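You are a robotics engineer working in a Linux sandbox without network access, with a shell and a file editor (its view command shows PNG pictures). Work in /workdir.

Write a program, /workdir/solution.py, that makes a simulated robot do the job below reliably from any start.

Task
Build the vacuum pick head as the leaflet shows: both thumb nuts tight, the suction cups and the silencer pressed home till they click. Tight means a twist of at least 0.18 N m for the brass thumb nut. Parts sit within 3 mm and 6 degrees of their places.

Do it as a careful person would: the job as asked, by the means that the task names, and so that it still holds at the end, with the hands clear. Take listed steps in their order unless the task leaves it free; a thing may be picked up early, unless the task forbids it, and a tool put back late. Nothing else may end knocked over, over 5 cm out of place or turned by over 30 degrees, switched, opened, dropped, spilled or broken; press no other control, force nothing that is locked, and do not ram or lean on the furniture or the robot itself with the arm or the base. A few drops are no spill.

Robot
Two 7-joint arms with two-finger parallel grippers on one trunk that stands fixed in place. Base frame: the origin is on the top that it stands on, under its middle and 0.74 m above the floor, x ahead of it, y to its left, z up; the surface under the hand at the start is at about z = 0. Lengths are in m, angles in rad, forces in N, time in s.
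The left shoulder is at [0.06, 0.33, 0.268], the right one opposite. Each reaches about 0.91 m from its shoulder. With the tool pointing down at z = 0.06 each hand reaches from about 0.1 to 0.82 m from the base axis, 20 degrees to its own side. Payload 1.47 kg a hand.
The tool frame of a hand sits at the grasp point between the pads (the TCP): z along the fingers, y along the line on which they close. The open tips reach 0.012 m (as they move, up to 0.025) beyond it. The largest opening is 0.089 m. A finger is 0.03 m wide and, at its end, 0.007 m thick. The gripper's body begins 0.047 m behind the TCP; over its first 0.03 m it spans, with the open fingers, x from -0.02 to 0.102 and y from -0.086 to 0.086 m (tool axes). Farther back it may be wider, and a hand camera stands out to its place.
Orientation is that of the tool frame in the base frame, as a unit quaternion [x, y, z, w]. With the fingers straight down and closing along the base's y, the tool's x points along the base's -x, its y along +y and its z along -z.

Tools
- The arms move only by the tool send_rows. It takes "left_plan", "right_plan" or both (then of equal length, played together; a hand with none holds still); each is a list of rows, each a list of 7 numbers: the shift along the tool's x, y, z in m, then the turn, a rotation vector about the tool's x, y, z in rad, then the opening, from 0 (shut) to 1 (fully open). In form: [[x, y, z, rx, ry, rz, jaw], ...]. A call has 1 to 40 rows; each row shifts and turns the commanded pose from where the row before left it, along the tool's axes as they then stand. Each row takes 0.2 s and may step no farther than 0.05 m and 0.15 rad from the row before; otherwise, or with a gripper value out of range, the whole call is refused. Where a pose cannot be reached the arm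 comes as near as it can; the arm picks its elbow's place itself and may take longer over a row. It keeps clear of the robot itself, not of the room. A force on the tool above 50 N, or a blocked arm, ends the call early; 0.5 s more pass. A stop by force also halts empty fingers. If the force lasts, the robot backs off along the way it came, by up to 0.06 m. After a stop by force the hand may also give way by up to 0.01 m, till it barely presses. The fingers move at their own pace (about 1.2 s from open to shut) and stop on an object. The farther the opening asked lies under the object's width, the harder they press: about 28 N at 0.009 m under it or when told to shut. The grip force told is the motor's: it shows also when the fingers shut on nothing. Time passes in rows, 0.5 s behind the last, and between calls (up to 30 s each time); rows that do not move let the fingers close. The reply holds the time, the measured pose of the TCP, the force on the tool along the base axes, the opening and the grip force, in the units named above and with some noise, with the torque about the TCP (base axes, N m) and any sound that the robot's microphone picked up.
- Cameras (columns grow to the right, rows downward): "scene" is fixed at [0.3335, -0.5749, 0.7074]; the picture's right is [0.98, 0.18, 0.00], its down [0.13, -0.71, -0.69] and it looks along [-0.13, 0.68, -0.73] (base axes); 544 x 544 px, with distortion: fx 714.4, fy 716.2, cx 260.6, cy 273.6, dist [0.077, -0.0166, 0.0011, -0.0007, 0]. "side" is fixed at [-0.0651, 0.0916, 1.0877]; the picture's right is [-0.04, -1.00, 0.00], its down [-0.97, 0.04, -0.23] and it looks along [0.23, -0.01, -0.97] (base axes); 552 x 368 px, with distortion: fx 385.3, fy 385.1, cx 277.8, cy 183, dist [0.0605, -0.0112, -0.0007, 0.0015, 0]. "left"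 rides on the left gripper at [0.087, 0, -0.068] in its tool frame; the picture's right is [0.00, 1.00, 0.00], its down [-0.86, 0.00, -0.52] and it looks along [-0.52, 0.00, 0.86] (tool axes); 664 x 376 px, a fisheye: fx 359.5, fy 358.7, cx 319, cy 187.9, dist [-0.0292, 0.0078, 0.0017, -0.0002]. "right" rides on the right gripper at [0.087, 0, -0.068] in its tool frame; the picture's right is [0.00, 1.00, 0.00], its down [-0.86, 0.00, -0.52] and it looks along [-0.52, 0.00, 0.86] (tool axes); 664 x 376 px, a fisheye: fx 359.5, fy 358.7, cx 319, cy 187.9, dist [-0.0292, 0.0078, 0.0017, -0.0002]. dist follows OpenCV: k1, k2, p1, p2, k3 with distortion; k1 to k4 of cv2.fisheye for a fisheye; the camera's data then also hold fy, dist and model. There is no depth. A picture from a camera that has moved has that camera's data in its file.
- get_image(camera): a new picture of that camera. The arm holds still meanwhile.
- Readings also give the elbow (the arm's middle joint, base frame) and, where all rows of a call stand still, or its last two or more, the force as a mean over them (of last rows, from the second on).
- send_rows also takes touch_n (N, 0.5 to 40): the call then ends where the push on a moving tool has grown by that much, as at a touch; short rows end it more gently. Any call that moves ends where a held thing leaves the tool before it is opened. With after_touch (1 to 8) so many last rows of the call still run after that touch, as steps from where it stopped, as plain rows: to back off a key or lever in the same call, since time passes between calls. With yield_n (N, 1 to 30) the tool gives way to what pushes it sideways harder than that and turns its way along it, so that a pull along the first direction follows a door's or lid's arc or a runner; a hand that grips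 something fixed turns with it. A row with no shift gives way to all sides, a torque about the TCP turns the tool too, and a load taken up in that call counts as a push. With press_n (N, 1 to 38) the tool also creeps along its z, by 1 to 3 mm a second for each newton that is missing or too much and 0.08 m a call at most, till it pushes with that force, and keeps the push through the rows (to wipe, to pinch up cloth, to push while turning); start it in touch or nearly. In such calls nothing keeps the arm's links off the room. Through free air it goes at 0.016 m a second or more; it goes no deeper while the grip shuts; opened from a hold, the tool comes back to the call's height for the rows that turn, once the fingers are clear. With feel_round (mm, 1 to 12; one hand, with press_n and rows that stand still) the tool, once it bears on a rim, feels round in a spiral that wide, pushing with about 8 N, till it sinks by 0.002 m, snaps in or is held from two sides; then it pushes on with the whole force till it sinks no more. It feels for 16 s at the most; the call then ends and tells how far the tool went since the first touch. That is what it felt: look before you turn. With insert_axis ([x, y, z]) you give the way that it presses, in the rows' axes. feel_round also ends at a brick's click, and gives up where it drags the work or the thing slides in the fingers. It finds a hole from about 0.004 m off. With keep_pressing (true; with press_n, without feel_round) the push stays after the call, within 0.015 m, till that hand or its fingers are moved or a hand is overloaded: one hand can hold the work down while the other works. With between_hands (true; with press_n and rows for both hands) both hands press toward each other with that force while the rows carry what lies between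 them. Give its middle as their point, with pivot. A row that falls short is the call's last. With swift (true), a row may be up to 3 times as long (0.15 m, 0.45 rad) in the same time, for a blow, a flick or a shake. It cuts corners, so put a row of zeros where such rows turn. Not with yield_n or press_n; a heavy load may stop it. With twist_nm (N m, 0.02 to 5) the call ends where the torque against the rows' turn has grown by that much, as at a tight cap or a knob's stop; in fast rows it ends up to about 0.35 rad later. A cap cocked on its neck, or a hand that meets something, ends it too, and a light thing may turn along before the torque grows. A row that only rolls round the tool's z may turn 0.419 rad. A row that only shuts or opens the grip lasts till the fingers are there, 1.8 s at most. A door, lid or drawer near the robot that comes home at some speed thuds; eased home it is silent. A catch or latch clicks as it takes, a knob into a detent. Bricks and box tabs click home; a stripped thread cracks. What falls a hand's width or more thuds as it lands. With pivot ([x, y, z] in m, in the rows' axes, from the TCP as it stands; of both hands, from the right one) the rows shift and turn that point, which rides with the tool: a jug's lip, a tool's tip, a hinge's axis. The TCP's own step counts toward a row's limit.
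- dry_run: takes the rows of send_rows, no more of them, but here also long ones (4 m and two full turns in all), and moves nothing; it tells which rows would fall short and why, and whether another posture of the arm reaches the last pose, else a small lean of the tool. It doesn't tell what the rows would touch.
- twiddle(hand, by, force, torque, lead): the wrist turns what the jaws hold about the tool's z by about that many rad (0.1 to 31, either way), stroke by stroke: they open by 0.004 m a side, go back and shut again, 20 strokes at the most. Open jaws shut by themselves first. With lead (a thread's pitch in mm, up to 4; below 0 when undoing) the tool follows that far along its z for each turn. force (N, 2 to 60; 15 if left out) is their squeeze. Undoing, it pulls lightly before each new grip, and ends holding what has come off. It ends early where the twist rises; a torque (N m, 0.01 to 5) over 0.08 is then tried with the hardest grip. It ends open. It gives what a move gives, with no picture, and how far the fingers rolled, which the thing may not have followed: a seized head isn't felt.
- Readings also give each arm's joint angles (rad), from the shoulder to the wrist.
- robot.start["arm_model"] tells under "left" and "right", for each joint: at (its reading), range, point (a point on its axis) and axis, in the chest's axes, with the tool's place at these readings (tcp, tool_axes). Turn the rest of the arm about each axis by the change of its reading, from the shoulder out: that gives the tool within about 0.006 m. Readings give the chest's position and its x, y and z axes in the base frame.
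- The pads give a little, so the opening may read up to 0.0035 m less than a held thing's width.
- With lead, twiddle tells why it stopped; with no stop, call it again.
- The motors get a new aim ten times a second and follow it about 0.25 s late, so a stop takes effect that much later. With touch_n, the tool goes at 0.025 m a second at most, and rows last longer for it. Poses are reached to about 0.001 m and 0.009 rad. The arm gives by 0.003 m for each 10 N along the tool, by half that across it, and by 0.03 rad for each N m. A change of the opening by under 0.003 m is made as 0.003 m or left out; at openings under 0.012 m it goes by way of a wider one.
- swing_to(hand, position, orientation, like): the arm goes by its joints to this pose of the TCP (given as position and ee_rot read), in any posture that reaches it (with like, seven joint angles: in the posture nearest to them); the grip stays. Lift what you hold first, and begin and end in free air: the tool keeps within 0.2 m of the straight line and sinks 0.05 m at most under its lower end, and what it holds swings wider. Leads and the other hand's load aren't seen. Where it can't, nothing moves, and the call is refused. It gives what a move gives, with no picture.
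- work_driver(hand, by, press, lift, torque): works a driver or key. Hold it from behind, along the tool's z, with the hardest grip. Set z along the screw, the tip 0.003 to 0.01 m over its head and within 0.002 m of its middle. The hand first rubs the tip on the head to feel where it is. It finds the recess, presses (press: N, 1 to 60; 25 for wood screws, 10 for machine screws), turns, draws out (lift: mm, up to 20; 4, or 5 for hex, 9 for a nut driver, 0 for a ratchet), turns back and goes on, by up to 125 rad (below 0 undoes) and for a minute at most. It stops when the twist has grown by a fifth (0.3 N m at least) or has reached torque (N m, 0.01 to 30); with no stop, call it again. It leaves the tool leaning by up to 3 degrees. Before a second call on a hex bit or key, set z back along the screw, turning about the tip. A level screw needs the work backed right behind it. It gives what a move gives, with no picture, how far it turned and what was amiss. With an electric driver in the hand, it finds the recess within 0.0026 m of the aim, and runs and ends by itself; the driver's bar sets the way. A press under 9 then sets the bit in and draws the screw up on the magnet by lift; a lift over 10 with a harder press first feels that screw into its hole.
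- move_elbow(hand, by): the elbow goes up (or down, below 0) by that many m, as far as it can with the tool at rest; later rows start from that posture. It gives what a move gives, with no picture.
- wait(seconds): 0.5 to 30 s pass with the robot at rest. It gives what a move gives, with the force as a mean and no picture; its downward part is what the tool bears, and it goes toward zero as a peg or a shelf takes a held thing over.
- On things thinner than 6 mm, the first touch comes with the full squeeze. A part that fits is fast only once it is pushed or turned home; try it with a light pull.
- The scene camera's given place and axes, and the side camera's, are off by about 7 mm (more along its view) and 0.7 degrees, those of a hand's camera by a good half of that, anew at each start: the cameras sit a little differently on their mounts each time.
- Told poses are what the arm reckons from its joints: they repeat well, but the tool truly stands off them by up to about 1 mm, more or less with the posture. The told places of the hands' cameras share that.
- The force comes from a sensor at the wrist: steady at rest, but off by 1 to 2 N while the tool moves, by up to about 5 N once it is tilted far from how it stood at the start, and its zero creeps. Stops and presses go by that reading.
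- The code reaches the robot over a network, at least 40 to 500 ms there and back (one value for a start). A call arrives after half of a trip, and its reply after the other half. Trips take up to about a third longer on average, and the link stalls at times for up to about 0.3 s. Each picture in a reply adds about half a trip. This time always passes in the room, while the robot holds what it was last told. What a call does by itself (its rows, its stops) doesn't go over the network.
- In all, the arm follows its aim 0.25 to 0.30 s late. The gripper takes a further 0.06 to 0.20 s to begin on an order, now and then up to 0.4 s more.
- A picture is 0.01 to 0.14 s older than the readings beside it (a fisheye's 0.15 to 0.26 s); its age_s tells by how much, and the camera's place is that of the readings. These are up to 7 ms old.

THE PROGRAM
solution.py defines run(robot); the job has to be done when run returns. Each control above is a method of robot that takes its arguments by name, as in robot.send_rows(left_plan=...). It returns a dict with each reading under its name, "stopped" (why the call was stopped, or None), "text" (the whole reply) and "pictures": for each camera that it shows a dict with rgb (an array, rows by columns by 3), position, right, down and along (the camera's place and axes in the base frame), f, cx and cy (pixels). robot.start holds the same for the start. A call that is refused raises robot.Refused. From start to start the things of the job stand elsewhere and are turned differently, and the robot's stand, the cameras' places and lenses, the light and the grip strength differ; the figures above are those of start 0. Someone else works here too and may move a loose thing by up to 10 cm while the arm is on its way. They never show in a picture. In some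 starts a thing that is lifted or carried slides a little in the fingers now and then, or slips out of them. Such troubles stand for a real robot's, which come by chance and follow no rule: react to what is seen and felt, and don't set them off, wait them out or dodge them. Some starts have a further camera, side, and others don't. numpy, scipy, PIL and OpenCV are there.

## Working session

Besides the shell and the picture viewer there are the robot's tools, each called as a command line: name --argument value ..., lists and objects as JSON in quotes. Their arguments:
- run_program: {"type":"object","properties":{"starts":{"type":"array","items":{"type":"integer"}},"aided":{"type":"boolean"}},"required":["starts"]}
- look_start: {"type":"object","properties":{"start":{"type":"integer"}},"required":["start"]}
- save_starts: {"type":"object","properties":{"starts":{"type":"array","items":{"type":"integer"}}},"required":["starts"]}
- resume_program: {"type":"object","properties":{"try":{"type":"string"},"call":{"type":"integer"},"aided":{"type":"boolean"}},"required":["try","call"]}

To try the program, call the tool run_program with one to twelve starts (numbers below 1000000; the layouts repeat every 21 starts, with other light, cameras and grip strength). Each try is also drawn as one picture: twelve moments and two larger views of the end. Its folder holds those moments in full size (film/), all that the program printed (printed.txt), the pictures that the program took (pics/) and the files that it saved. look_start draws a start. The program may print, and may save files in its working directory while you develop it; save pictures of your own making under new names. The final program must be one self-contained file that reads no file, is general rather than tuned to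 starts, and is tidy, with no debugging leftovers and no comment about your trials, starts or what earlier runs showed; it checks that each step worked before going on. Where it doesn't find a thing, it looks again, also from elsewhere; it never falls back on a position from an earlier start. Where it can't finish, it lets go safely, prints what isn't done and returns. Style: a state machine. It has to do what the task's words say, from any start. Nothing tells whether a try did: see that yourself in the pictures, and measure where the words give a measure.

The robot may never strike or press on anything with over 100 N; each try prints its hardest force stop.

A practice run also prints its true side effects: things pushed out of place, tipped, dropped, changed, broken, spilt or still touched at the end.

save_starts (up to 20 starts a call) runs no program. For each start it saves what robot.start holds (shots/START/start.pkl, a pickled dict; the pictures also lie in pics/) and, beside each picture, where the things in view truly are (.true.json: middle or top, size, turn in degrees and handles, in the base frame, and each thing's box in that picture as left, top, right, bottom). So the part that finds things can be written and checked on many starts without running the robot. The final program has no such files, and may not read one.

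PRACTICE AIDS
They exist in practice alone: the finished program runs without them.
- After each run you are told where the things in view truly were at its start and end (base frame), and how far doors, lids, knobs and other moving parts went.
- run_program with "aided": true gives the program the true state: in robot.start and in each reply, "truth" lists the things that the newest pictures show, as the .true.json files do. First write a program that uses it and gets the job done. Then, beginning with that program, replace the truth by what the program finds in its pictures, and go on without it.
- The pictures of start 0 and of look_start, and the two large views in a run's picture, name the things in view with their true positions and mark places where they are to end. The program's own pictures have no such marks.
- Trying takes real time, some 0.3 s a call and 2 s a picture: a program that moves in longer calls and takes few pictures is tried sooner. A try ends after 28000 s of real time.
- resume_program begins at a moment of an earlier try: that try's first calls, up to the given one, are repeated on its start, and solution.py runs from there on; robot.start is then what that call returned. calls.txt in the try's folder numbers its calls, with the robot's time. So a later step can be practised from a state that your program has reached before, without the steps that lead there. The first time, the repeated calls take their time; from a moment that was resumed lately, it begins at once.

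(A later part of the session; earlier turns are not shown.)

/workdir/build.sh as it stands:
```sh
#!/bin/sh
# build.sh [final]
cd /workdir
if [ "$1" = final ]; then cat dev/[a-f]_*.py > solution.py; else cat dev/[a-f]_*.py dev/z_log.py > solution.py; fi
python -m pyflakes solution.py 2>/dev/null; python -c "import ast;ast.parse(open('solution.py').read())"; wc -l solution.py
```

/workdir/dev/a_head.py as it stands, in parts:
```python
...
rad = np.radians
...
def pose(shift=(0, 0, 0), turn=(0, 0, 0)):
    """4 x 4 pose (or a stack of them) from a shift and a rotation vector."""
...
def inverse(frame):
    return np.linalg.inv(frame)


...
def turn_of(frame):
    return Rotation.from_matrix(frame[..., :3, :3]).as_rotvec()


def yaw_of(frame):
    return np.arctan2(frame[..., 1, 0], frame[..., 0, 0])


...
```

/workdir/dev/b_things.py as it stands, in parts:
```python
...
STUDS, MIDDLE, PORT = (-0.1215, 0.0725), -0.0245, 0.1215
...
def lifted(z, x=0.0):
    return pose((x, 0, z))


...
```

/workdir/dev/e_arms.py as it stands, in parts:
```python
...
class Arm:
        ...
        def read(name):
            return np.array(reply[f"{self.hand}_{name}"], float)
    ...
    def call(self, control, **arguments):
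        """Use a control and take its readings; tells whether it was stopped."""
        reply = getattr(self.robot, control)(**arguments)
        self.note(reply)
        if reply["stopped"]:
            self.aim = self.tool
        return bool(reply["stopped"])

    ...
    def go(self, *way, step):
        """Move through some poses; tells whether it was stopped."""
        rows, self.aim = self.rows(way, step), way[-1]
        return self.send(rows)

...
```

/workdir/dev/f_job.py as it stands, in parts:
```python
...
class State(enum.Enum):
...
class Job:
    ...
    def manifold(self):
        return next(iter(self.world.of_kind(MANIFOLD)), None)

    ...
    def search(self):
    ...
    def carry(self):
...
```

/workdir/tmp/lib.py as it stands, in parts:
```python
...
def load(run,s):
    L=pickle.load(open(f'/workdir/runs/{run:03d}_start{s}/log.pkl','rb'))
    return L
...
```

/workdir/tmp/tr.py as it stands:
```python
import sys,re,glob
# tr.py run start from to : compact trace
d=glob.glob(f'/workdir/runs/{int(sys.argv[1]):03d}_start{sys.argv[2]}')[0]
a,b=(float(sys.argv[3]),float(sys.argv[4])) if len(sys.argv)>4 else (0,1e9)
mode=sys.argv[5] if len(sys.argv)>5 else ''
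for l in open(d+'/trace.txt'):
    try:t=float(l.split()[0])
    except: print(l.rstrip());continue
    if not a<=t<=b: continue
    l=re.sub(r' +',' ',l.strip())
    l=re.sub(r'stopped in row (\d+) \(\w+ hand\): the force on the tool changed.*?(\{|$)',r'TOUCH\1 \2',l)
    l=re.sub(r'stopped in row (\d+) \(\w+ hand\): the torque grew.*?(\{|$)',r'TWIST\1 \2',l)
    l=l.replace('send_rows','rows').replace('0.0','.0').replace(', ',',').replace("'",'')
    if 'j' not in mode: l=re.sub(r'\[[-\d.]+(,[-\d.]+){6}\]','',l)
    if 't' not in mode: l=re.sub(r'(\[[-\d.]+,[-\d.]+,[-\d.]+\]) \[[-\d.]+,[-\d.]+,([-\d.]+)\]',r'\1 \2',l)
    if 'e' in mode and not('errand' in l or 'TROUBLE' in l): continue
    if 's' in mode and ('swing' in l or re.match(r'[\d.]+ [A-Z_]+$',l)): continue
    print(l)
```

```bash
cd /workdir/tmp && export OMP_NUM_THREADS=1 && cat > t90.py <<'E'
from lib import *
run,s=int(sys.argv[1]),int(sys.argv[2]);L=load(run,s)
for i in map(int,sys.argv[3].split(',')):
    l=L[i];print(i,'clock',l['read']['clock'])
    for t in l['truth']:
        if any(k in t['name'] for k in ('manifold','gasket','cup plate','filter')): print('   ',{k:v for k,v in t.items() if k in('name','centre','yaw','tilt','size')})
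    for t in l['after']['things']:
        if t['kind']=='manifold':
            print('   belief',np.round(t['frame'][:3,3],4),round(np.degrees(yaw_of(t['frame'])),1),t['fresh'],{k:(np.round(z[:3,3]*1e3,1).tolist(),np.round(np.degrees(turn_of(z)),1).tolist()) for k,z in t['fitted'].items()})
E
python t90.py 33 171 15,16,18,20,22,24,27,29; python t90.py 33 172 18,19,21,23; python tr.py 033 172 205 300 | cut -c1-200
```

```text
15 clock 177.1
    {'name': 'sintered filter', 'centre': [0.34, -0.205, 0.021], 'size': [0.122, 0.022, 0.013], 'yaw': -90.0, 'tilt': 0}
    {'name': 'hard gasket', 'centre': [0.415, -0.196, 0.11], 'size': [0.226, 0.048, 0.004], 'yaw': -91.0, 'tilt': 0}
    {'name': 'cup plate', 'centre': [0.196, 0.53, 0.01], 'size': [0.226, 0.048, 0.02], 'yaw': 126.0, 'tilt': 0}
    {'name': 'vacuum manifold', 'centre': [0.339, -0.181, 0.024], 'size': [0.275, 0.048, 0.048], 'yaw': 90.0, 'tilt': 0}
   belief [ 0.3412 -0.1793 -0.    ] 90.3 True {0: ([-24.5, 0.0, 14.5], [0.0, 0.0, 0.0])}
16 clock 196.4
    {'name': 'sintered filter', 'centre': [0.34, -0.205, 0.021], 'size': [0.122, 0.022, 0.013], 'yaw': -90.0, 'tilt': 0}
    {'name': 'hard gasket', 'centre': [0.34, -0.204, 0.032], 'size': [0.226, 0.048, 0.004], 'yaw': -90.0, 'tilt': 3}
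    {'name': 'cup plate', 'centre': [0.196, 0.53, 0.01], 'size': [0.226, 0.048, 0.02], 'yaw': 126.0, 'tilt': 0}
    {'name': 'vacuum manifold', 'centre': [0.339, -0.181, 0.024], 'size': [0.275, 0.048, 0.048], 'yaw': 90.0, 'tilt': 0}
   belief [ 0.3409 -0.1797  0.    ] 90.0 True {0: ([-24.5, 0.0, 14.5], [0.0, 0.0, 0.0]), 1: ([-24.5, 0.0, 28.8], [0.0, 2.9, 0.0])}
18 clock 230.1
    {'name': 'sintered filter', 'centre': [0.341, -0.205, 0.021], 'size': [0.122, 0.022, 0.013], 'yaw': -90.0, 'tilt': 0}
    {'name': 'hard gasket', 'centre': [0.34, -0.205, 0.032], 'size': [0.226, 0.048, 0.004], 'yaw': -90.0, 'tilt': 3}
    {'name': 'cup plate', 'centre': [0.196, 0.53, 0.01], 'size': [0.226, 0.048, 0.02], 'yaw': 126.0, 'tilt': 0}
    {'name': 'vacuum manifold', 'centre': [0.34, -0.181, 0.024], 'size': [0.275, 0.048, 0.048], 'yaw': 90.0, 'tilt': 0}
   belief [ 0.3413 -0.1801  0.    ] 90.0 True {0: ([-24.5, 0.0, 14.5], [0.0, 0.0, 0.0]), 1: ([-24.5, 0.0, 29.0], [0.0, 2.9, 0.0])}
20 clock 263.6
    {'name': 'sintered filter', 'centre': [0.341, -0.205, 0.021], 'size': [0.122, 0.022, 0.013], 'yaw': -90.0, 'tilt': 0}
    {'name': 'hard gasket', 'centre': [0.341, -0.206, 0.032], 'size': [0.226, 0.048, 0.004], 'yaw': -90.0, 'tilt': 3}
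    {'name': 'cup plate', 'centre': [0.196, 0.53, 0.01], 'size': [0.226, 0.048, 0.02], 'yaw': 126.0, 'tilt': 0}
    {'name': 'vacuum manifold', 'centre': [0.34, -0.181, 0.024], 'size': [0.275, 0.048, 0.048], 'yaw': 90.0, 'tilt': 0}
   belief [ 3.414e-01 -1.803e-01  1.000e-04] 89.9 True {0: ([-24.5, 0.0, 14.5], [0.0, 0.0, 0.0]), 1: ([-24.5, 0.0, 29.0], [0.0, 2.7, 0.0])}
22 clock 297.4
    {'name': 'sintered filter', 'centre': [0.341, -0.205, 0.021], 'size': [0.122, 0.022, 0.013], 'yaw': -90.0, 'tilt': 0}
    {'name': 'hard gasket', 'centre': [0.341, -0.206, 0.032], 'size': [0.226, 0.048, 0.004], 'yaw': -90.0, 'tilt': 3}
    {'name': 'cup plate', 'centre': [0.196, 0.53, 0.01], 'size': [0.226, 0.048, 0.02], 'yaw': 126.0, 'tilt': 0}
    {'name': 'vacuum manifold', 'centre': [0.34, -0.181, 0.024], 'size': [0.275, 0.048, 0.048], 'yaw': 90.0, 'tilt': 0}
   belief [ 0.3418 -0.1808  0.    ] 90.2 True {0: ([-24.5, 0.0, 14.5], [0.0, 0.0, 0.0]), 1: ([-24.5, 0.0, 28.8], [0.0, 2.8, 0.0])}
24 clock 328.9
    {'name': 'sintered filter', 'centre': [0.341, -0.205, 0.021], 'size': [0.122, 0.022, 0.013], 'yaw': -90.0, 'tilt': 0}
    {'name': 'hard gasket', 'centre': [0.341, -0.205, 0.026], 'size': [0.226, 0.048, 0.004], 'yaw': -90.0, 'tilt': 0}
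    {'name': 'cup plate', 'centre': [0.196, 0.53, 0.01], 'size': [0.226, 0.048, 0.02], 'yaw': 126.0, 'tilt': 0}
    {'name': 'vacuum manifold', 'centre': [0.34, -0.181, 0.024], 'size': [0.275, 0.048, 0.048], 'yaw': 90.0, 'tilt': 0}
   belief [ 0.3414 -0.1802  0.    ] 90.1 True {0: ([-24.5, 0.0, 14.5], [0.0, 0.0, 0.0]), 1: ([-24.5, 0.0, 24.0], [0.0, 0.0, 0.0])}
27 clock 366.1
    {'name': 'sintered filter', 'centre': [0.341, -0.205, 0.021], 'size': [0.122, 0.022, 0.013], 'yaw': -90.0, 'tilt': 0}
    {'name': 'hard gasket', 'centre': [0.341, -0.205, 0.026], 'size': [0.226, 0.048, 0.004], 'yaw': -90.0, 'tilt': 0}
    {'name': 'cup plate', 'centre': [0.341, -0.205, 0.042], 'size': [0.226, 0.048, 0.02], 'yaw': 90.0, 'tilt': 2}
    {'name': 'vacuum manifold', 'centre': [0.34, -0.181, 0.024], 'size': [0.275, 0.048, 0.048], 'yaw': 90.0, 'tilt': 0}
   belief [ 3.422e-01 -1.800e-01 -1.000e-04] 90.2 True {0: ([-24.5, 0.0, 14.5], [0.0, 0.0, 0.0]), 1: ([-24.5, 0.0, 24.0], [0.0, 0.0, 0.0]), 2: ([-24.5, 0.0, 30.6], [0.0, 1.7, 0.0])}
29 clock 384.8
    {'name': 'sintered filter', 'centre': [0.341, -0.205, 0.021], 'size': [0.122, 0.022, 0.013], 'yaw': -90.0, 'tilt': 0}
    {'name': 'hard gasket', 'centre': [0.341, -0.205, 0.026], 'size': [0.226, 0.048, 0.004], 'yaw': -90.0, 'tilt': 0}
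    {'name': 'cup plate', 'centre': [0.341, -0.205, 0.038], 'size': [0.226, 0.048, 0.02], 'yaw': 90.0, 'tilt': 0}
    {'name': 'vacuum manifold', 'centre': [0.341, -0.181, 0.024], 'size': [0.275, 0.048, 0.048], 'yaw': 90.0, 'tilt': 0}
   belief [ 3.419e-01 -1.796e-01 -1.000e-04] 90.0 True {0: ([-24.5, 0.0, 14.5], [0.0, 0.0, 0.0]), 1: ([-24.5, 0.0, 24.0], [0.0, 0.0, 0.0]), 2: ([-24.5, 0.0, 28.0], [0.0, 0.0, 0.0])}
18 clock 194.2
    {'name': 'sintered filter', 'centre': [0.389, -0.157, 0.021], 'size': [0.122, 0.022, 0.013], 'yaw': 120.0, 'tilt': 0}
    {'name': 'hard gasket', 'centre': [0.455, -0.12, 0.112], 'size': [0.226, 0.048, 0.004], 'yaw': -61.0, 'tilt': 0}
    {'name': 'cup plate', 'centre': [0.261, 0.401, 0.018], 'size': [0.226, 0.048, 0.02], 'yaw': -84.0, 'tilt': 4}
    {'name': 'vacuum manifold', 'centre': [0.4, -0.179, 0.024], 'size': [0.275, 0.048, 0.048], 'yaw': -60.0, 'tilt': 0}
   belief [ 4.020e-01 -1.783e-01 -1.000e-04] -60.1 True {0: ([-24.5, 0.0, 14.5], [0.0, 0.0, 0.0])}
19 clock 230.9
    {'name': 'sintered filter', 'centre': [0.389, -0.157, 0.021], 'size': [0.122, 0.022, 0.013], 'yaw': 120.0, 'tilt': 0}
    {'name': 'hard gasket', 'centre': [0.389, -0.158, 0.037], 'size': [0.226, 0.048, 0.004], 'yaw': -60.0, 'tilt': 0}
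    {'name': 'cup plate', 'centre': [0.261, 0.401, 0.018], 'size': [0.226, 0.048, 0.02], 'yaw': -84.0, 'tilt': 4}
    {'name': 'vacuum manifold', 'centre': [0.4, -0.179, 0.024], 'size': [0.275, 0.048, 0.048], 'yaw': -60.0, 'tilt': 0}
   belief [ 0.4019 -0.1794  0.    ] -60.4 True {0: ([-24.5, 0.0, 14.5], [0.0, 0.0, 0.0]), 1: ([-24.5, 0.0, 33.9], [0.0, -0.3, 0.0])}
21 clock 265.6
    {'name': 'sintered filter', 'centre': [0.389, -0.157, 0.021], 'size': [0.122, 0.022, 0.013], 'yaw': 120.0, 'tilt': 0}
    {'name': 'hard gasket', 'centre': [0.39, -0.158, 0.037], 'size': [0.226, 0.048, 0.004], 'yaw': -60.0, 'tilt': 0}
    {'name': 'cup plate', 'centre': [0.261, 0.401, 0.018], 'size': [0.226, 0.048, 0.02], 'yaw': -84.0, 'tilt': 4}
    {'name': 'vacuum manifold', 'centre': [0.4, -0.179, 0.024], 'size': [0.275, 0.048, 0.048], 'yaw': -60.0, 'tilt': 0}
   belief [ 4.021e-01 -1.795e-01  1.000e-04] -60.3 True {0: ([-24.5, 0.0, 14.5], [0.0, 0.0, 0.0]), 1: ([-24.5, 0.0, 33.4], [0.0, -0.0, 0.0])}
23 clock 294.8
    {'name': 'sintered filter', 'centre': [0.39, -0.158, 0.021], 'size': [0.122, 0.022, 0.013], 'yaw': 120.0, 'tilt': 0}
    {'name': 'hard gasket', 'centre': [0.389, -0.157, 0.026], 'size': [0.226, 0.048, 0.004], 'yaw': -60.0, 'tilt': 0}
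    {'name': 'cup plate', 'centre': [0.261, 0.401, 0.018], 'size': [0.226, 0.048, 0.02], 'yaw': -84.0, 'tilt': 4}
    {'name': 'vacuum manifold', 'centre': [0.401, -0.18, 0.024], 'size': [0.275, 0.048, 0.048], 'yaw': -60.0, 'tilt': 0}
   belief [ 4.017e-01 -1.787e-01  1.000e-04] -60.4 True {0: ([-24.5, 0.0, 14.5], [0.0, 0.0, 0.0]), 1: ([-24.5, 0.0, 24.0], [0.0, 0.0, 0.0])}
205.9 rows l 12 [0.3907 -0.1596 .0623] [.0,-1.1,5.8] .02 .0477 
209.0 rows l 12 [0.3893 -0.1576 .0570] [-2.9,-0.4,-1.4] -.03 .0477 
210.7 rows l 5 {touch_n: 3} [0.3898 -0.1587 .0523] [-1.4,-0.5,-1.0] -.06 .0477  TOUCH5 
211.8 rows l 2 [0.3898 -0.1586 .0503] [-2.8,-0.6,-0.2] -.03 .0477 
212.9 rows l 2 [0.3899 -0.1585 .0492] [-3.8,0.6,1.8] -.02 .0477 
213.8 rows l 1 [0.3899 -0.1585 .0491] [-4.5,1.8,2.7] -.02 .0477 
214.7 rows l 1 [0.3899 -0.1586 .0490] [-5.5,3.2,7.0] -.02 .0477 
218.2 rows l 14 [0.3899 -0.1585 .0490] [-3.7,0.3,4.5] -.01 .0477 
219.1 rows l 1 [0.3899 -0.1585 .0489] [-4.4,1.5,4.6] -.04 .0477 
22.0 rows l 1 [0.3899 -0.1585 .0489] [-4.5,1.4,6.2] .0 .0477 
223.2 rows l 13 [0.3900 -0.1587 .0487] [-4.7,1.5,7.4] -.01 .0477 
226.5 rows l 13 [0.3900 -0.1587 .0487] [-3.7,1.9,7.1] -.03 .0477 
226.5 RELEASE
226.5 off gasket over the studs [0.3,0.6,-9.6]
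228.2 rows l 1 [0.3899 -0.1586 .0488] [-0.5,0.2,-0.6] .01 .0644 
229.7 rows l 4 [0.3901 -0.1579 0.1294] [-0.3,0.1,-1.4] .01 .0644 
230.9 picture 19
230.9 TROUBLE RELEASE the gasket is not home
230.9 RECOVER
234.1 picture 20
234.1 CHOOSE
234.1 errand left gasket att 0 -> gasket over the studs cost 1.5 open .064 lean 0 [0.3897 -0.1581 .0488] [0.3897 -0.1581 .0240] cpu 0.8
234.1 GRASP
237.2 rows l 4 [0.3901 -0.1576 .0685] [-0.2,0.3,-0.5] .01 .0648 
238.9 rows l 5 {touch_n: 4} [0.3900 -0.1575 .0487] [-0.4,0.2,-0.7] .01 .0644 
240.9 rows l 1 [0.3898 -0.1578 .0490] [-2.6,-1.0,-0.4] .02 .0477 
240.9 LAY_IN
242.0 rows l 2 [0.3898 -0.1578 .0490] [-4.0,0.8,3.1] .03 .0477 
242.9 rows l 1 [0.3898 -0.1578 .0490] [-4.7,1.8,4.9] .04 .0477 
243.8 rows l 1 [0.3898 -0.1578 .0489] [-5.5,2.7,6.7] .02 .0477 
247.2 rows l 14 [0.3898 -0.1578 .0489] [-4.4,3.2,6.6] -.01 .0477 
250.5 rows l 13 [0.3898 -0.1578 .0489] [-4.4,1.4,6.2] .03 .0477 
253.6 rows l 12 [0.3899 -0.1578 .0489] [-4.5,3.3,5.5] -.03 .0477 
254.5 rows l 1 [0.3899 -0.1579 .0489] [-4.4,3.4,7.8] .0 .0477 
257.6 rows l 12 [0.3899 -0.1579 .0488] [-4.6,3.4,6.8] -.01 .0477 
261.3 rows l 15 [0.3899 -0.1579 .0488] [-4.6,3.2,6.8] -.01 .0477 
261.3 RELEASE
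261.3 off gasket over the studs [-.0,-0.3,-9.7]
263.0 rows l 1 [0.3899 -0.1578 .0489] [-0.3,-0.1,-0.7] .01 .0644 
264.5 rows l 4 [0.3906 -0.1572 0.1287] [-0.5,-0.1,-1.1] .0 .0644 
265.6 picture 21
265.6 TROUBLE RELEASE the gasket is not home
265.6 RECOVER
268.6 picture 22
268.6 CHOOSE
268.6 errand left gasket att 0 -> gasket over the studs cost 1.6 open .064 lean 0 [0.3900 -0.1582 .0545] [0.3900 -0.1582 .0241] cpu 0.9
268.6 GRASP
271.7 rows l 4 [0.3907 -0.1574 .0749] [-0.7,-0.2,-0.3] .0 .0644 
273.4 rows l 5 {touch_n: 4} [0.3907 -0.1574 .0539] [-0.3,-0.3,-0.5] .0 .0644 
275.4 rows l 1 [0.3899 -0.1577 .0542] [-2.9,-1.1,-0.4] .01 .0481 
275.4 LAY_IN
276.6 rows l 4 {touch_n: 3} [0.3899 -0.1578 .0542] [-2.1,-0.5,-0.5] .0 .0481  TOUCH3 
277.7 rows l 2 [0.3899 -0.1578 .0541] [-3.4,0.8,5.1] .01 .0481 
278.6 rows l 1 [0.3900 -0.1578 .0541] [-4.9,3.2,6.4] .02 .0481 
281.9 rows l 13 [0.3899 -0.1578 .0541] [-4.1,3.5,4.8] -.02 .0481 
282.8 rows l 1 [0.3900 -0.1578 .0540] [-4.3,3.8,6.1] -.01 .0481 
286.1 rows l 13 [0.3903 -0.1582 .0539] [-2.7,1.6,6.1] .01 .0481 
289.6 rows l 14 [0.3896 -0.1577 .0498] [-0.8,-0.1,-0.8] -.03 .0481 
290.7 rows l 2 {touch_n: 3} [0.3896 -0.1574 .0470] [-0.4,-0.3,-0.5] .0 .0481 
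290.7 RELEASE
290.7 off gasket over the studs [-0.9,-0.1,-1.9]
292.0 rows l 1 [0.3896 -0.1573 .0470] [-0.4,-0.1,-0.6] .0 .0636 
293.6 rows l 4 [0.3899 -0.1573 0.1321] [-0.4,-0.1,-0.7] .01 .0636 
294.8 picture 23
294.8 CHOOSE
294.8 errand left cup plate att 0 -> cup plate over the studs cost 3.0 open .064 lean -11 [0.2607 0.3972 .0341] [0.3896 -0.1574 .0281] cpu 2.7
294.8 APPROACH
299.7 swing_to l 0 [0.3130 -.0420 0.2015] [.0,0.1,-1.0] .0 .0636 
```

```bash
cd /workdir/tmp && cat > t91.py <<'E'
import glob,re,sys,collections
for run in sys.argv[1:]:
    for f in sorted(glob.glob(f'/workdir/runs/{run}_start*/trace.txt')):
        L=open(f).read().split('\n');out=[];i=0
        while i<len(L):
            if L[i].endswith(' LAY_IN'):
                j=i+1;rubs=0
                while j<len(L) and L[j][8:10]=='  ':
                    m=re.search(r'send_rows \w (\d+)  \[',L[j])
                    if m and int(m.group(1))>=12: rubs+=1
                    j+=1
                seat=L[j+1].split()[2] if 'off' in L[j+1] else '?'
                z=L[j+1].split(',')[-1].strip(' ]') if 'off' in L[j+1] else ''
                bad=any('TROUBLE' in x for x in L[j:j+7])
                out.append(f"{seat[:1]}{rubs}{'X' if bad else ''}({z})")
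                i=j
            else: i+=1
        print(f.split('/')[3],' '.join(out))
E
python t91.py 028 030 033
```

```text
028_start147 f0(-6.2) g2(-7.6) c0(-3.7)
028_start148 f0(-6.1) g0(-11.8) c1(-3.0)
028_start149 f3(-5.5) g1(-6.0) c1(-2.9)
028_start150 f0(-5.1) g0(-8.2) c0(-2.3)
028_start151 f5(-7.2) g2(-6.8) c3(-2.4)
028_start152 f0(-6.0) g5(-8.5) c3(-2.7)
028_start153 f0(-5.0) g5(-7.8) c1(-1.7)
028_start154 f0(-6.4) g5(-10.0) c0(-3.7)
028_start155 f5(-6.6) g1(-8.0) c1(-2.7)
028_start156 f0(-6.5) g0(-8.0) c0(-4.0)
028_start157 f0(-5.8) g1(-7.7) c1(-4.1)
028_start158 f0(-7.0) ?5X()
030_start159 f0(-6.3) g0(-8.0) c1(-4.3)
030_start160 
030_start161 f0(-6.2) g4(-7.8) c2(-3.9)
030_start162 f0(-6.3) g1(-6.2) c2(-3.9)
030_start163 f0(-6.2) g0(-7.7) c0(-4.4)
030_start164 f5(-6.7) g2(-7.6) c4(-2.1)
030_start165 f5(-6.4) g5(-8.0) c0(-3.8)
030_start166 f0(-6.4) g1(-8.3) c1(-2.3)
030_start167 f0(-6.3) g2(-7.7) c1(-3.4)
030_start168 f0(-6.0) g2(-7.9) c2(-3.0)
030_start169 f0(-5.2) g2(-8.4) c5X(-6.2) c1(0.3)
030_start170 f0(-6.2) g0(-7.8) c2(-3.2)
033_start171 f5(-6.3) g1X(-7.8) g5X(-5.2) g5X(-5.2) g5X(-5.7) g5(-2.6) c0X(-3.3) c0(0.9)
033_start172 f0(-6.5) g5X(-9.6) g5X(-9.7) g3(-1.9) c2(-2.1)
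033_start173 f0(-5.9) g0(-8.2) c0(-3.6)
033_start174 f0(-5.2) g0(-8.0) c0(-3.9)
033_start175 f0(-6.0) g3(-6.7) c3(-3.8)
033_start176 f5(-6.8) g5(-7.4) c3(-2.8)
033_start177 f0(-6.0) g2(-8.1) c0(-3.7)
033_start178 f0X(-5.7) g1(-8.4) c1(-1.0)
033_start179 f0(-6.1) g1(-7.2) c2(-4.1)
033_start180 f0(-6.0) g2(-7.0) c2(-3.6)
033_start181 f0(-5.7) g0(-7.8) c0(-3.7)
033_start182 f5(-7.6) g0(-8.0) c2(-3.6)
```

```bash
cd /workdir && cat tmp/res.py && cat dev/d_plan.py
```

```text
# res.py run start picture [n seats] [code file]: build solution.py that resumes after this picture; prints the call number
import pickle,sys,base64,subprocess,re
run,s,i=int(sys.argv[1]),sys.argv[2],int(sys.argv[3]);d=f'/workdir/runs/{run:03d}_start{s}'
l=pickle.load(open(d+'/log.pkl','rb'))[i];sn=dict(l['after'],hand=l['cam'],n=int(sys.argv[4]) if len(sys.argv)>4 else 99,code=open(sys.argv[5]).read() if len(sys.argv)>5 else '')
subprocess.run('/workdir/build.sh',shell=True,cwd='/workdir')
t=open('/workdir/solution.py').read().replace("RESUME=''","RESUME='"+base64.b64encode(pickle.dumps(sn)).decode()+"'");open('/workdir/solution.py','w').write(t)
c=[x for x in open(d+'/calls.txt') if 'get_image' in x];print(c[i].strip()[:100],l['read']['clock'])


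# ------------------------------------------------------------ planning ways

FIXED_BEADS = np.vstack([POST_BEADS, base_beads("left"), base_beads("right")])
COLUMNS = [Thing(COLUMN, flat(*base_of(hand))) for hand in HANDS] + [Thing(POST, np.eye(4))]
NO_LOAD = np.zeros((0, 4))
ROOMY, HIGH = 0.02, 0.33


def parked(hand):
    return around_base(hand, 0.38, rad(-130), 0.4)


def arm_beads(hand, joints):
    """Spheres that cover an arm and its hand."""
    tool, links = arm_at(hand, joints)
    return np.vstack([links, place_beads(tool, BODY_BEADS), place_beads(tool, finger_beads(WIDEST / 2))])


class Space:
    """What one arm has to keep clear of: the table, some things and the rest of the robot."""

    def __init__(self, hand, things, other_joints):
        self.hand, self.solids = hand, Solids.of(things + COLUMNS)
        robot = np.vstack([FIXED_BEADS, arm_beads(OTHER[hand], other_joints) + [0, 0, 0, 0.012]])
        self.tree, self.radii = cKDTree(robot[:, :3]), np.r_[robot[:, 3], 0]

    def room(self, points, enough):
        """Distance of points from the things and from the rest of the robot."""
        far, index = self.tree.query(points, 2, distance_upper_bound=enough + 0.05)
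        return np.minimum(self.solids.distance(points, enough), np.min(far - self.radii[index], axis=-1))

    def gap(self, joints, opening, load=NO_LOAD, low=False):
        """The room to spare for each set of joint angles; with low, the fingers may be at the table."""
        tools, links = arm_at(self.hand, joints)
        groups = [(place_beads(tools, np.vstack([finger_beads(opening), load])), 0.001, 0.004),
                  (place_beads(tools, BODY_BEADS), 0.007, 0.015), (links[:, BEAD_LINK > 2], 0.022, 0.022)]
        gaps = [np.full(len(tools), ROOMY)]
        for spheres, from_things, from_robot in groups:
            centres, radii = spheres[..., :3], spheres[..., 3]
            enough = radii.max() + from_things + ROOMY
            gaps.append(np.min(self.solids.distance(centres, enough) - radii, axis=1) - from_things)
            far, index = self.tree.query(centres, 2, distance_upper_bound=enough + 0.05)
            gaps.append(np.min(np.min(far - self.radii[index], axis=2) - radii, axis=1) - from_robot)
            if not low or spheres is not groups[0][0]:
                gaps.append(np.min(centres[..., 2] - radii, axis=1) - from_things)
        ends = groups[0][0][:, ::4] + [0, 0, 0, 0.013]
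        front = np.concatenate([ends, groups[1][0], links[:, BEAD_LINK == 6]], axis=1)[:, :, None]
        back = links[:, None, np.isin(BEAD_LINK, (1, 2))]
        apart = np.linalg.norm(front[..., :3] - back[..., :3], axis=-1) - front[..., 3] - back[..., 3]
        return np.min(gaps + [apart.min(axis=(1, 2)) - 0.015], axis=0)

    def free(self, start, end, opening, load, margin):
        """Whether a swing keeps its distance; near its ends it need be no roomier than they are."""
        count = int(np.abs(end - start).max() / 0.06) + 3
        way = np.linspace(start, end, count)
        gaps = self.gap(way, opening, load)
        steps = np.linalg.norm(np.diff(arm_at(self.hand, way)[0][:, :3, 3], axis=0), axis=1)
        gone = np.r_[0, np.cumsum(steps)]
        needed = np.minimum(gaps[0] + 0.1 * gone, max(gaps[-1], 0) + 0.1 * (gone[-1] - gone))
        return np.all(gaps >= np.minimum(needed, margin) - 0.002)

    def route(self, start, goal, opening, load=NO_LOAD):
        """The quickest chain of swings from joint angles to a tool pose, as joint angles; a load is kept low."""
        stops = []
        for tool in (arm_at(self.hand, start)[0], goal):
            outward = np.r_[tool[:2, 3] - base_of(self.hand), 0]
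            inward = unit(outward) * np.clip(np.linalg.norm(outward), 0.3, 0.45) - outward
            stops += [shifted(tool, pull * inward + max(rise, 0) * UP)
                      for pull, rise in ((0, 0.07), (1, 0.07), (0, HIGH - tool[2, 3]), (1, HIGH - tool[2, 3]))]
        for heading in rad([-100, -50, 0, 45, 85]):
            stops += [around_base(self.hand, 0.33, heading, HIGH)]
            stops += [around_base(self.hand, radius, heading, 0.15) @ about(2, turn)
                      for radius, turn in ((0.33, 0), (0.22, np.pi / 2), (0.22, -np.pi / 2)) if len(load)]
        joints, room = posture(self.hand, np.array([goal] + stops))
        nodes = np.vstack([joints[0], start, joints[1:][room[1:] > 0]])
        falls = 10 * bool(len(load)) * np.maximum(arm_at(self.hand, nodes)[0][:, 2, 3] - 0.15, 0)
        for margin in (ROOMY, 0.01, 0.003):
            queue, done = [(0.0, 0.0, [1])], set()
            while queue:
                _, spent, chain = heapq.heappop(queue)
                last = chain[-1]
                if last in done or (done and not self.free(nodes[chain[-2]], nodes[last], opening, load, margin)):
                    continue
                if last == 0:
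                    return [piece for a, b in zip(chain, chain[1:]) for piece in self.pieces(nodes[a], nodes[b])]
                done.add(last)
                for n in set(range(len(nodes))) - done:
                    cost = spent + 1 + falls[n] + np.abs(nodes[n] - nodes[last]).max()
                    heapq.heappush(queue, (cost + np.abs(nodes[n] - nodes[0]).max() + (n > 0), cost, chain + [n]))
        raise Trouble("there is no free way for the arm")

    def pieces(self, start, end):
        """A swing, halved till each piece stays near its straight line."""
        points = arm_at(self.hand, np.linspace(start, end, 13))[0][:, :3, 3]
        bulge = np.linalg.norm(points - np.linspace(points[0], points[-1], 13), axis=1).max()
        if bulge < 0.16 and points[:, 2].min() > min(points[0, 2], points[-1, 2]) - 0.035:
            return [end]
        return self.pieces(start, (start + end) / 2) + self.pieces((start + end) / 2, end)


# --------------------------------------------------------- planning errands

YAWS = rad(np.arange(0, 360, 15))
HALF_TURNS = about(2, [0, np.pi])
LEANS = rad([0, 15, -15, 30, -30, 45, 60])
RISE, BACK = 0.045, 0.04  # the hand hovers so far above its work, and so far back along the fingers
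LIFT = 0.02               # a part leaves and meets the table straight up and down over this height
SKIM = 0.004              # and is drawn out from under something at this one
NEAR = 0.03               # parts nearer to each other than this may hinder the fingers
PLAY = 0.016              # the open fingers stand so much wider than a part
SHIFTS = {FILTER: [0.028, 0.052], GASKET: [0.028, 0.055, 0.095], PLATE: [0.012]}  # of grasps from the middle
STEEP = rad(24)           # a flat part that leans more would roll up between the fingers
SKEW = rad(20)            # by so much the pads can square up a lying part as they shut
NUT_TIP = 7 / 6           # quarter turns from upright at which an overturned nut drops onto its rim
SPOTS = np.dstack(np.mgrid[-0.1:0.62:0.02, -0.84:0.85:0.02, 0:1][:, :, :, 0]).reshape(-1, 3)


def withdrawn(tool, rise=RISE, back=BACK):
    return shifted(tool @ lifted(-back), rise * UP)


def alike(one, other):
    """Whether two tool poses are so near that what was seen from one holds for the other."""
    change = inverse(one) @ other
    return np.linalg.norm(change[:3, 3]) < 0.03 and np.linalg.norm(turn_of(change)) < 0.4


def lowest_corner(tool, width):
    """Height of the lowest corner of fingers that are shut on a width."""
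    x, y, z, height = np.moveaxis(tool[..., 2, :], -1, 0)
    return height + tip(width) * z - HALF_FINGER * abs(x) - (width / 2 + 0.007) * abs(y)


def above(tool, width, level):
    """A tool pose, raised if need be till fingers that are shut on a width are above a level."""
    return shifted(tool, np.maximum(level - lowest_corner(tool, width), 0)[..., None] * UP)


def grasp(kind, lean, x, level):
    """The tool's pose over a stance, with the fingers' lowest corner at x and at a level."""
    return tool_at((x, 0, level), 0, lean) @ pose((np.copysign(HALF_FINGER, lean), 0, -tip(kind.width)))


def tipping_grasp(kind):
    """The grasp on a lying part with which its far end can be stood on the table."""
    return grasp(kind, rad(60), kind.top / 2 - 0.0165, 0.001)


def centred_grasp(kind, lean, shift, level, waist):
    rise, slope = max(waist - level, 0.002), np.tan(abs(lean)) + 1e-9
    ahead = min(rise / slope, 2 * HALF_FINGER / np.cos(lean) - rise * slope)
    return grasp(kind, lean, shift - np.copysign(1, lean) * (ahead - rise * slope) / 2, level)


def upright_grasp(kind):
    return centred_grasp(kind, 0.0, 0.0, max(kind.levels[0], 0.0), kind.waist)


def grasps(thing):
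    """The ways to take a thing, the best first: a cost, an opening and the tool's pose over its stance."""
    if aslant(thing, STEEP):
        return []
    kind, quarters = thing.kind, attitude(thing) * thing.kind.round
    levels, waist = [(kind.levels, kind.waist), ([0.001, 0.0055], kind.width / 2), (kind.levels[:1], kind.waist)][quarters]
    shifts = [0] + [side * shift for shift in SHIFTS.get(kind, []) for side in (1, -1)]
    ways = [(15 * abs(shift), 0.0, shift, kind.width) for shift in shifts]
    if quarters == 1:  # a part that has rolled to an awkward place is taken off centre, askew or by its ends
        turns = {0.0: kind.width, SKEW: kind.width + 0.005, -SKEW: kind.width + 0.005, np.pi / 2: kind.top}
        ways += [(1 + 3 * abs(turn) + 100 * abs(shift), turn, shift, width)
                 for turn, width in turns.items() for shift in (0, 0.009, -0.009) if turn or shift]
    out = [(cost + 2 * abs(lean) + 0.4 * n, width, about(2, turn) @ centred_grasp(kind, lean, shift, level, waist))
           for cost, turn, shift, width in ways for lean in LEANS for n, level in enumerate(levels)]
    if kind.round and quarters != 1:  # or short of its middle, if it stands close to something
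        out += [(1.5 + 2 * abs(lean), kind.width, centred_grasp(kind, lean, -0.005 * np.sign(lean), levels[0], waist))
                for lean in LEANS[1:]]
    if quarters == 1 or (quarters and kind is not NUT):
        out.append((0.0, kind.width, resting(kind, quarters) @ inverse(resting(kind, 1)) @ tipping_grasp(kind)))
    return sorted(((cost + toll, width + play, tool) for cost, width, tool in out
                   for toll, play in ((0, PLAY), (0.6, 0.007))), key=lambda way: way[0])


def spins_of(kind):
    return about(2, YAWS) if kind.round else HALF_TURNS


def frames_at(points, yaws):
    return shifted(np.tile(about(2, yaws), (len(points), 1, 1)), np.repeat(points, len(yaws), axis=0))


def apart(thing, other):
    spheres = place_beads(other.frame, other.beads())
    return np.min(Solids.of([thing]).distance(spheres[:, :3]) - spheres[:, 3])


def escape(thing):
    """The shift that brings a thing out from under the bulge of an arm's base."""
    spheres = place_beads(thing.frame, thing.beads())
    away = spheres[:, :2] - base_of("left" if thing.middle[1] > 0 else "right")
    lacking = COLUMN.width / 2 + 0.012 + spheres[:, 3] - np.linalg.norm(away, axis=1)
    return np.r_[unit(away[np.argmax(lacking)]) * max(lacking.max(), 0), 0]


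def spread(frames, costs, count, step):
    """The indices of the cheapest frames that differ from each other."""
    costs, out = np.array(costs, float), []
    while len(out) < count and np.isfinite(costs).any():
        out.append(np.argmin(costs))
        unlike = (frames - frames[out[-1]])[:, :2] * [0.1, 0, 0, 1]
        costs[np.linalg.norm(unlike, axis=(1, 2)) < step] = np.inf
    return out


@dataclass
class Errand:
    """One part to be taken by one hand to its seat or, with no seat, to a free spot."""
    hand: str
    thing: Thing
    opening: float
    pick: np.ndarray            # the tool's pose as it grips
    hold: np.ndarray            # the part's frame in the tool's; None if it is dragged under the shut fingers
    target: np.ndarray = None   # the part's frame where it is left
    seat: Seat = None
    cost: float = 0.0

    @property
    def place(self):
        return self.target @ inverse(self.hold)

    @property
    def width(self):
        """The part's size between the pads."""
        return self.thing.kind.top if abs(self.hold[1, 2]) > 0.9 else self.thing.kind.width


class Planner:
    """Chooses errands and places to look from, by what is known of the table."""

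    def __init__(self, world, arm):
        self.world, self.arm = world, arm
        self.failures = []  # hands and tool poses that have let it down
        self.tried = []     # spots on which parts have been left on the way to the present seat
        self.daring = 0.0   # by how much the safety margins may be cut where nothing else will do
        self.bed = None     # the manifold's frame, once that has been found fit for the work

    def space(self, hand, things):
        walls = [Thing(WALL, flat(easel.middle[0] + np.copysign(0.135, easel.middle[0]), 0))
                 for easel in self.world.of_kind(EASEL)]
        return Space(hand, things + walls, posture(OTHER[hand], parked(OTHER[hand]))[0])

    def toll(self, space, way, opening, load=NO_LOAD):
        """What it costs to bring the hand to each of some poses, the first stack of a way; inf if it can't."""
        tools = way[0]
        costs, snug = np.zeros(len(tools)), np.zeros(len(tools))
        for stage in way:
            live = np.flatnonzero(np.isfinite(costs))
            joints, room = posture(space.hand, stage[live])
            costs[live[room <= 0]] = np.inf
            live, joints, room = live[room > 0], joints[room > 0], room[room > 0]
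            if not len(live):
                return costs
            gap = space.gap(joints, opening, load, low=True)
            snug[live] = np.max([snug[live], 1.5 - 375 * gap, 0.3 - 20 * gap, 1 - 8 * room], axis=0)
            costs[live[gap < -self.daring]] = np.inf
        if space.hand == self.arm.hand:
            costs[live] += 0.2 * np.minimum(np.abs(joints - self.arm.joints).max(axis=1) ** 0.5 * 2, 4)
        else:
            costs += 1.5
        unlike = np.array([(tools - failed)[:, :3] for hand, failed in self.failures if hand == space.hand])
        if len(unlike):
            grudge = np.maximum(1 - np.linalg.norm(unlike * [.07, 0, .07, 1], axis=(2, 3)) / 0.06, 0).sum(axis=0)
< truncated lines 280-348 >
...EASEL))
        radius = np.linalg.norm(points[..., :2] - base_of(hand), axis=-1)
        room = np.minimum(*(space.room(points * [1, 1, 0] + z * UP, 0.13) for z in (0.12, 0.22)))
        return np.clip(np.min([(radius - .21) / .06, (.71 - radius) / .1, (room - .05) / .08], axis=0), 0, 1)

    def clearance(self, kind, frames, things):
        """The free room round a kind in each of some frames on the table."""
        half = kind.half_length - kind.width / 2
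        points = carry(frames, np.vstack([beads((-half, 0, z), (half, 0, z), 0, 0.035)[:, :3] for z in (0.008, 0.04)]))
        room = np.minimum(self.space(HANDS[0], things).room(points, 0.08), self.world.inland(points) - 0.02)
        return room.min(axis=-1) - kind.width / 2

    def free_targets(self, thing, hand, bed, shunned=None):
        """Frames with costs where a hand may leave a part, handy for its seat on a manifold in the frame bed."""
        kind, others, spins = thing.kind, self.world.without(thing), spins_of(thing.kind)
        place = carry(bed, (next((seat.x for seat in SEATS if seat.kind is kind), 0), 0, 0))
        wanted = {taker: self.ease(taker, place) + 0.001 for taker in HANDS}
        worth = self.ease(hand, SPOTS) * np.max([self.ease(taker, SPOTS) * wanted[taker] for taker in HANDS], axis=0)
        yaws = YAWS[:1 if kind.round else 12]
        frames, worth = frames_at(SPOTS[worth > 0], yaws), np.repeat(worth[worth > 0], len(yaws))
        room = self.clearance(kind, frames, others + [Thing(MANIFOLD, bed)] * (kind is not MANIFOLD))
        if shunned:
            room *= self.clearance(kind, frames, [shunned]) > NEAR + 0.005
        costs = (np.where(room > 0.006, 40 * np.maximum(0.04 - room, 0), np.inf) - np.log(worth)
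                 + 2 * np.linalg.norm(frames[:, :3, 3] - thing.middle, axis=1))
        costs += sum(2 * (np.linalg.norm(frames[:, :2, 3] - spot[:2], axis=1) < 0.04) for spot in self.tried)
        chosen = spread(frames, costs, 7, 0.07)
        frames, costs = (frames[chosen, None] @ spins).reshape(-1, 4, 4), np.repeat(costs[chosen], len(spins))

        def onward(over):
            return np.array([self.work_toll(self.space(taker, others), frames @ over, kind, kind.width + PLAY)
                             for taker in HANDS])

        taking = onward(upright_grasp(kind)) - np.log([[wanted[taker]] for taker in HANDS])
        upright = costs + np.repeat(taking.reshape(2, -1, len(spins)).min(axis=(0, 2)), len(spins))
        if aslant(thing):
            return frames @ inverse(stance(thing)) @ thing.frame, upright
        if not attitude(thing):
            return frames, upright
        lying = upright + 4 + onward(HALF_TURNS[1] @ tipping_grasp(kind)).min(axis=0)
        tips = (0, NUT_TIP if kind is NUT and attitude(thing) == 2 else 1, 2)
        return (np.vstack([frames @ resting(kind, quarters) for quarters in tips[:attitude(thing) + 1]]),
                np.concatenate([upright, lying, upright + 14][:attitude(thing) + 1]))

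    def put_aside(self, thing, bed, shunned=None):
        """An errand that takes a part to a free spot, or else makes room round it; None if there is none."""
        for part in self.riders(thing) or [thing] + self.neighbours(thing):
            shun = shunned if part is thing else thing
            errand = not self.riders(part) and self.errand(part, lambda hand: self.free_targets(part, hand, bed, shun))
            if errand:
                return errand
        return None

    def shift_any(self, things, bed, shunned=None):
        """An errand that puts one of some things aside or, as a last resort, drags it; None if there is none."""
        lifts = (self.put_aside(thing, bed, shunned) for thing in things)
        drags = (self.dragging(part) for thing in things for part in self.riders(thing) + [thing])
        return next(filter(None, itertools.chain(lifts, drags)), None)

    def dragging(self, thing):
        """An errand that drags a part toward free room under the shut fingers, or None."""
        others, ways = self.world.without(thing), circle(0, 0.05, 0, 16)
        level = np.tile(flat(*thing.middle[:2], yaw_of(thing.frame)), (len(ways), 1, 1))
        rooms = sum(self.clearance(thing.kind, shifted(level, share * ways), others) for share in (0.2, 0.5, 1))
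        spheres = place_beads(thing.frame, thing.beads())
        tools, errands = [], []
        for share in [0] if thing.kind.round else [0, 0.8, -0.8]:
            point = thing.middle + share * thing.kind.half_length * thing.frame[:3, 0]
            near = spheres[np.linalg.norm(spheres[:, :2] - point[:2], axis=1) < 0.03]
            point[2] = np.max(near[:, 2] + near[:, 3])
            tools += [above(tool_at(point, YAWS + yaw_of(thing.frame), lean) @ lifted(-tip(0)), 0.0, point[2])
                      for lean in LEANS]
        tools = np.vstack(tools)
        for n, hand in itertools.product(np.argsort(-rooms)[:3], HANDS):
            stages = [tools, shifted(tools, ways[n]), withdrawn(tools, RISE, 0), withdrawn(tools)]
            costs = self.toll(self.space(hand, others), stages, 0.0) + 2 * lean_of(tools) - 40 * rooms[n]
            costs += 20 * np.linalg.norm(tools[:, :3, 3] - thing.middle, axis=1)
            costs += 4 * np.abs(tools[:, :3, 1] @ stance(thing)[:3, 0])
            errands.append(Errand(hand, thing, 0.03, tools[np.argmin(costs)], None, shifted(thing.frame, ways[n]),
                                  cost=costs.min()))
        return min((errand for errand in errands if errand.cost < np.inf), key=lambda errand: errand.cost, default=None)

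    def neighbours(self, thing):
        """The parts so near to a thing that they may be in the way of the fingers, the nearest first."""
        near = [other for other in self.world.loose(thing) if apart(thing, other) < NEAR]
        return sorted(near, key=lambda other: apart(thing, other))

    def riders(self, thing):
        """The parts that lie on a thing, or in its way out."""
        drawn = replace(thing, frame=shifted(thing.frame, escape(thing)))
        return [other for other in self.world.loose(thing)
                if (other.middle[2] > thing.middle[2] + 0.004 and apart(thing, other) < 0.002)
                or apart(drawn, other) < min(apart(thing, other), 0) - 0.002]

    def beds(self, manifold, seats):
        """Frames in which the manifold could be worked on, the best first; its present one may be among them."""
        loose = self.world.loose(manifold)
        fixed = self.world.without(manifold, *loose)
        frames = frames_at(SPOTS[np.max([self.ease(hand, SPOTS) for hand in HANDS], axis=0) > 0], YAWS)
        room = self.clearance(MANIFOLD, frames, fixed)
        frames, room = np.vstack([manifold.frame[None], frames[room > 0.008]]), np.r_[1, room[room > 0.008]]
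        eases = {x: np.array([self.ease(hand, carry(frames, (x, 0, 0))) for hand in HANDS])
                 for x in {0.0} | {seat.x for seat in seats}}

        def handling(thing, x):
            radii = np.linalg.norm(thing.middle[:2] - [base_of(hand) for hand in HANDS], axis=1)
            handed_over = 4.0 * (abs(radii - 0.46) > 0.28)[:, None]
            return np.min(np.where(eases[x] > 0, 1.5 * (1 - eases[x]), np.inf) + handed_over, axis=0)

        costs = 4 + handling(manifold, 0.0) + 2 * np.linalg.norm(frames[:, :3, 3] - manifold.middle, axis=1)
        costs += 60 * np.maximum(0.035 - room, 0)
        for thing in loose:
            spheres = place_beads(thing.frame, thing.beads())[::3 if thing.kind is GASKET else 1]
            local = np.abs((spheres[:, :3] - frames[:, None, :3, 3]) @ frames[:, :3, :2]) - [.137, .024]
            room = np.min(np.linalg.norm(np.maximum(local, 0), axis=-1) - spheres[:, 3], axis=1)
            costs += np.where(room < 0.012, 4.5, 50 * np.maximum(0.035 - room, 0))
        costs[0] = 0
        for seat in seats:
            parts = self.world.of_kind(seat.kind) or [manifold]
            costs += handling(parts[SEATS.index(seat) % len(parts)], seat.x)
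        return (frames[n] for n in spread(frames, costs, 16, 0.05) if self.workable(frames[n], seats, fixed))

    def workable(self, frame, seats, things):
        """Whether some hand can put a part on each of these seats of a manifold in this frame."""
        for seat in seats:
            built = Thing(MANIFOLD, frame, fitted={done: done.place for done in SEATS[:SEATS.index(seat)]})
            tools, opening = frame @ seat.place @ spins_of(seat.kind) @ upright_grasp(seat.kind), seat.kind.width + PLAY
            if all(np.isinf(self.work_toll(self.space(hand, things + [built]), tools, seat.kind, opening, seat).min())
                   for hand in HANDS):
                return False
        return True

    def next_errand(self, manifold, seats):
        """What to do next toward filling some seats; None if nothing can be done."""
        if self.bed is None or np.abs(self.bed - manifold.frame).max() > 0.03:
            return self.bedding(manifold, seats)
        errand = self.toward(seats[0], manifold)
        self.bed = self.bed if errand else None
        return errand

    def bedding(self, manifold, seats):
        """The next errand toward a good place for the manifold or, if it lies in one, toward the first seat."""
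        beds = []
        for frame in self.beds(manifold, seats):
            if np.array_equal(frame, manifold.frame):
                self.bed = frame
                return self.toward(seats[0], manifold)
            beds.append(frame)
            in_way = [thing for thing in self.world.loose(manifold) if apart(Thing(MANIFOLD, frame), thing) < 0.012]
            in_way += self.riders(manifold)
            errand = (self.put_aside(in_way[0], frame) if in_way
                      else self.errand(manifold, lambda hand: (frame[None], 0.0)))
            if errand:
                return errand
        return self.shift_any([manifold], beds[0]) if beds else None

    def toward(self, seat, manifold):
        """The next errand toward filling a seat, or toward finishing the part that is on it."""
        def to_seat(part):
            return self.errand(part, lambda hand: (manifold.frame @ seat.place @ spins_of(seat.kind), 0.0), seat)

        parts = sorted(self.world.of_kind(seat.kind), key=lambda part: distance(part.frame, self.arm.tool))
        errands = []
        if seat in manifold.fitted:
            place, parts = manifold.fitted.pop(seat), []
            errands = [to_seat(Thing(seat.kind, manifold.frame @ place, fresh=manifold.fresh))]
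            manifold.fitted[seat] = place
        in_way = self.riders(manifold)
        for part in [] if in_way else parts:
            if not (attitude(part) or aslant(part) or self.riders(part)):
                errands.append(to_seat(part))
                if errands[-1] and errands[-1].hand == self.arm.hand and errands[-1].cost < 4:
                    break
        if any(errands):
            return min(filter(None, errands), key=lambda errand: errand.cost)
        if not in_way and not self.workable(manifold.frame, [seat], self.world.without(manifold)):
            in_way, parts = self.neighbours(manifold), []
        return self.shift_any(in_way or parts, manifold.frame, manifold)

    def renewed(self, errand, manifold):
        """An errand whose part is in the hand, with its target checked or chosen anew."""
        errand, seat, options = replace(errand, cost=0.0), errand.seat, []
        if seat and manifold and not self.riders(manifold):
            options = [self.deliver(errand, manifold.frame @ seat.place @ spins_of(seat.kind), 0.0, seat)]
        elif not seat and errand.target is not None:
            spot = stance(Thing(errand.thing.kind, errand.target))
            if self.clearance(errand.thing.kind, spot, self.world.things) > 0.003:
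                options = [self.deliver(errand, errand.target[None], 0.0)]
        if not options or np.isinf(options[0].cost):
            bed = manifold.frame if manifold else errand.thing.frame
            options = [self.deliver(errand, *self.free_targets(errand.thing, errand.hand, bed))]
        if np.isinf(options[0].cost):
            raise Trouble(f"there is no place to leave the {errand.thing.kind.name}")
        return options[0]

    def lookout(self, errand):
        """The pose from which to look at a target: to one side of it if the part would hide it."""
        hover = withdrawn(errand.place)
        if errand.thing.kind.round:
            return hover
        tools = hover @ pose([(0, 0.076, 0), (0, -0.076, 0), (0, 0, 0)])
        load = place_beads(errand.hold, errand.thing.beads())
        space = self.space(errand.hand, self.world.things)
        bare, padded = (self.toll(space, [tools], errand.width, load + [0, 0, 0, pad]) for pad in (0, 0.012))
        return tools[np.argmin(np.minimum(bare + 6, padded) + [0, 0, 5 + 5 * bool(errand.seat)])]

    def vantage(self, point, distance):
        """A hand and a tool pose from which its camera has a clear view of a point; None if there is none."""
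        tools = np.vstack([tool_at(point, YAWS, lean) @ lifted(-distance) for lean in rad([0, 20, -20, 40])])
        eyes, costs = carry(tools, MOUNT[:3, 3]), []
        for hand in HANDS:
            space = self.space(hand, self.world.things)
            hidden = space.room(np.linspace(eyes, 0.8 * point + 0.2 * eyes, 8), 0.02).min(axis=0) < 0.005
            costs.append(self.toll(space, [tools], WIDEST) + np.where(hidden, np.inf, 2 * lean_of(tools)))
        hand, best = np.unravel_index(np.argmin(costs), np.shape(costs))
        return (HANDS[hand], tools[best]) if np.isfinite(costs[hand][best]) else None

    def leads(self, kind):
        """Points at which a missing kind may be found, each with the distance to look from."""
        world = self.world
        centre = world.lost_at.get(kind, self.arm.tool[:3, 3])
        points = SPOTS[(world.inland(SPOTS) > 0.01) & (self.space(self.arm.hand, world.of_kind(EASEL)).room(SPOTS, 0.02) > 0.01)]
        points = points[np.argsort(np.linalg.norm(points - centre, axis=1))][::3] + 0.01 * UP
        suspects = [thing for thing in world.loose() if kind.round and thing.kind.round and thing.seen_from > 0.3]
        suspects.sort(key=lambda thing: (thing.kind.colour != kind.colour, -thing.seen_from))
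        return ([(centre, 0.2)] * (kind in world.lost_at) + [(thing.middle, 0.11) for thing in suspects]
                + [(point, far) for far in (0.26, 0.15) for point in points])

    def stroke(self, arm, opening):
        """The wrist's angles between which the hand can roll where it stands."""
        angles = np.arange(-2.8, 2.81, 0.1)
        joints = np.c_[np.tile(arm.joints[:6], (len(angles), 1)), SIDE[arm.hand] * angles]
        blocked = angles[self.space(arm.hand, self.world.things).gap(joints, opening) < 0.001]
        return (min(arm.wrist, max(blocked[blocked < arm.wrist], default=-2.9) + 0.1),
                max(arm.wrist, min(blocked[blocked > arm.wrist], default=2.9) - 0.1))
```

```bash
cd /workdir && cat > tmp/c10.py <<'E'
def probe(job=job,say=say):
    arm=job.arm;M=job.manifold.frame;mid=carry(M,(MIDDLE,0,0))
    def at(base,dx,dy,dz,yaw):
        D=M@lifted(0,MIDDLE);return D@pose((dx,dy,dz),(0,0,yaw))@inverse(D)@base
    def show(tag):
        arm.call('wait',seconds=.5)
        d=inverse(M)@arm.tool;print(tag,np.round(1e3*(d[:3,3]-d0[:3,3]),1).tolist(),round(np.degrees(yaw_of(d)-yaw_of(d0)),2),'F',np.round((arm.force-arm.free_force)@M[:3,:3],1).tolist(),'T',np.round(arm.torque@M[:3,:3],2).tolist())
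    d0=inverse(M)@arm.tool;base=arm.aim;show('start')
    for ax,vals in ((0,[-1,-.5,0,.5,1,1.5,2,1,0,-1,-1.5,-2,0]),(1,[.5,1,1.5,2,1,0,-.5,-1,-1.5,-2,0]),(3,[.3,.6,.9,1.2,0,-.3,-.6,-.9,-1.2,0])):
        for v in vals:
            p=[0,0,.003,0];p[ax]=v*1e-3 if ax<2 else rad(v)
            arm.go(at(base,*p),step=.003);show(f'{ax} {v}')
    job.todo=[]
    return State.FINISH
job.lay_in=probe
E
python tmp/res.py 33 172 20 1 tmp/c10.py
```

```text
2368 solution.py
139 234.3 s get_image 234.1
```

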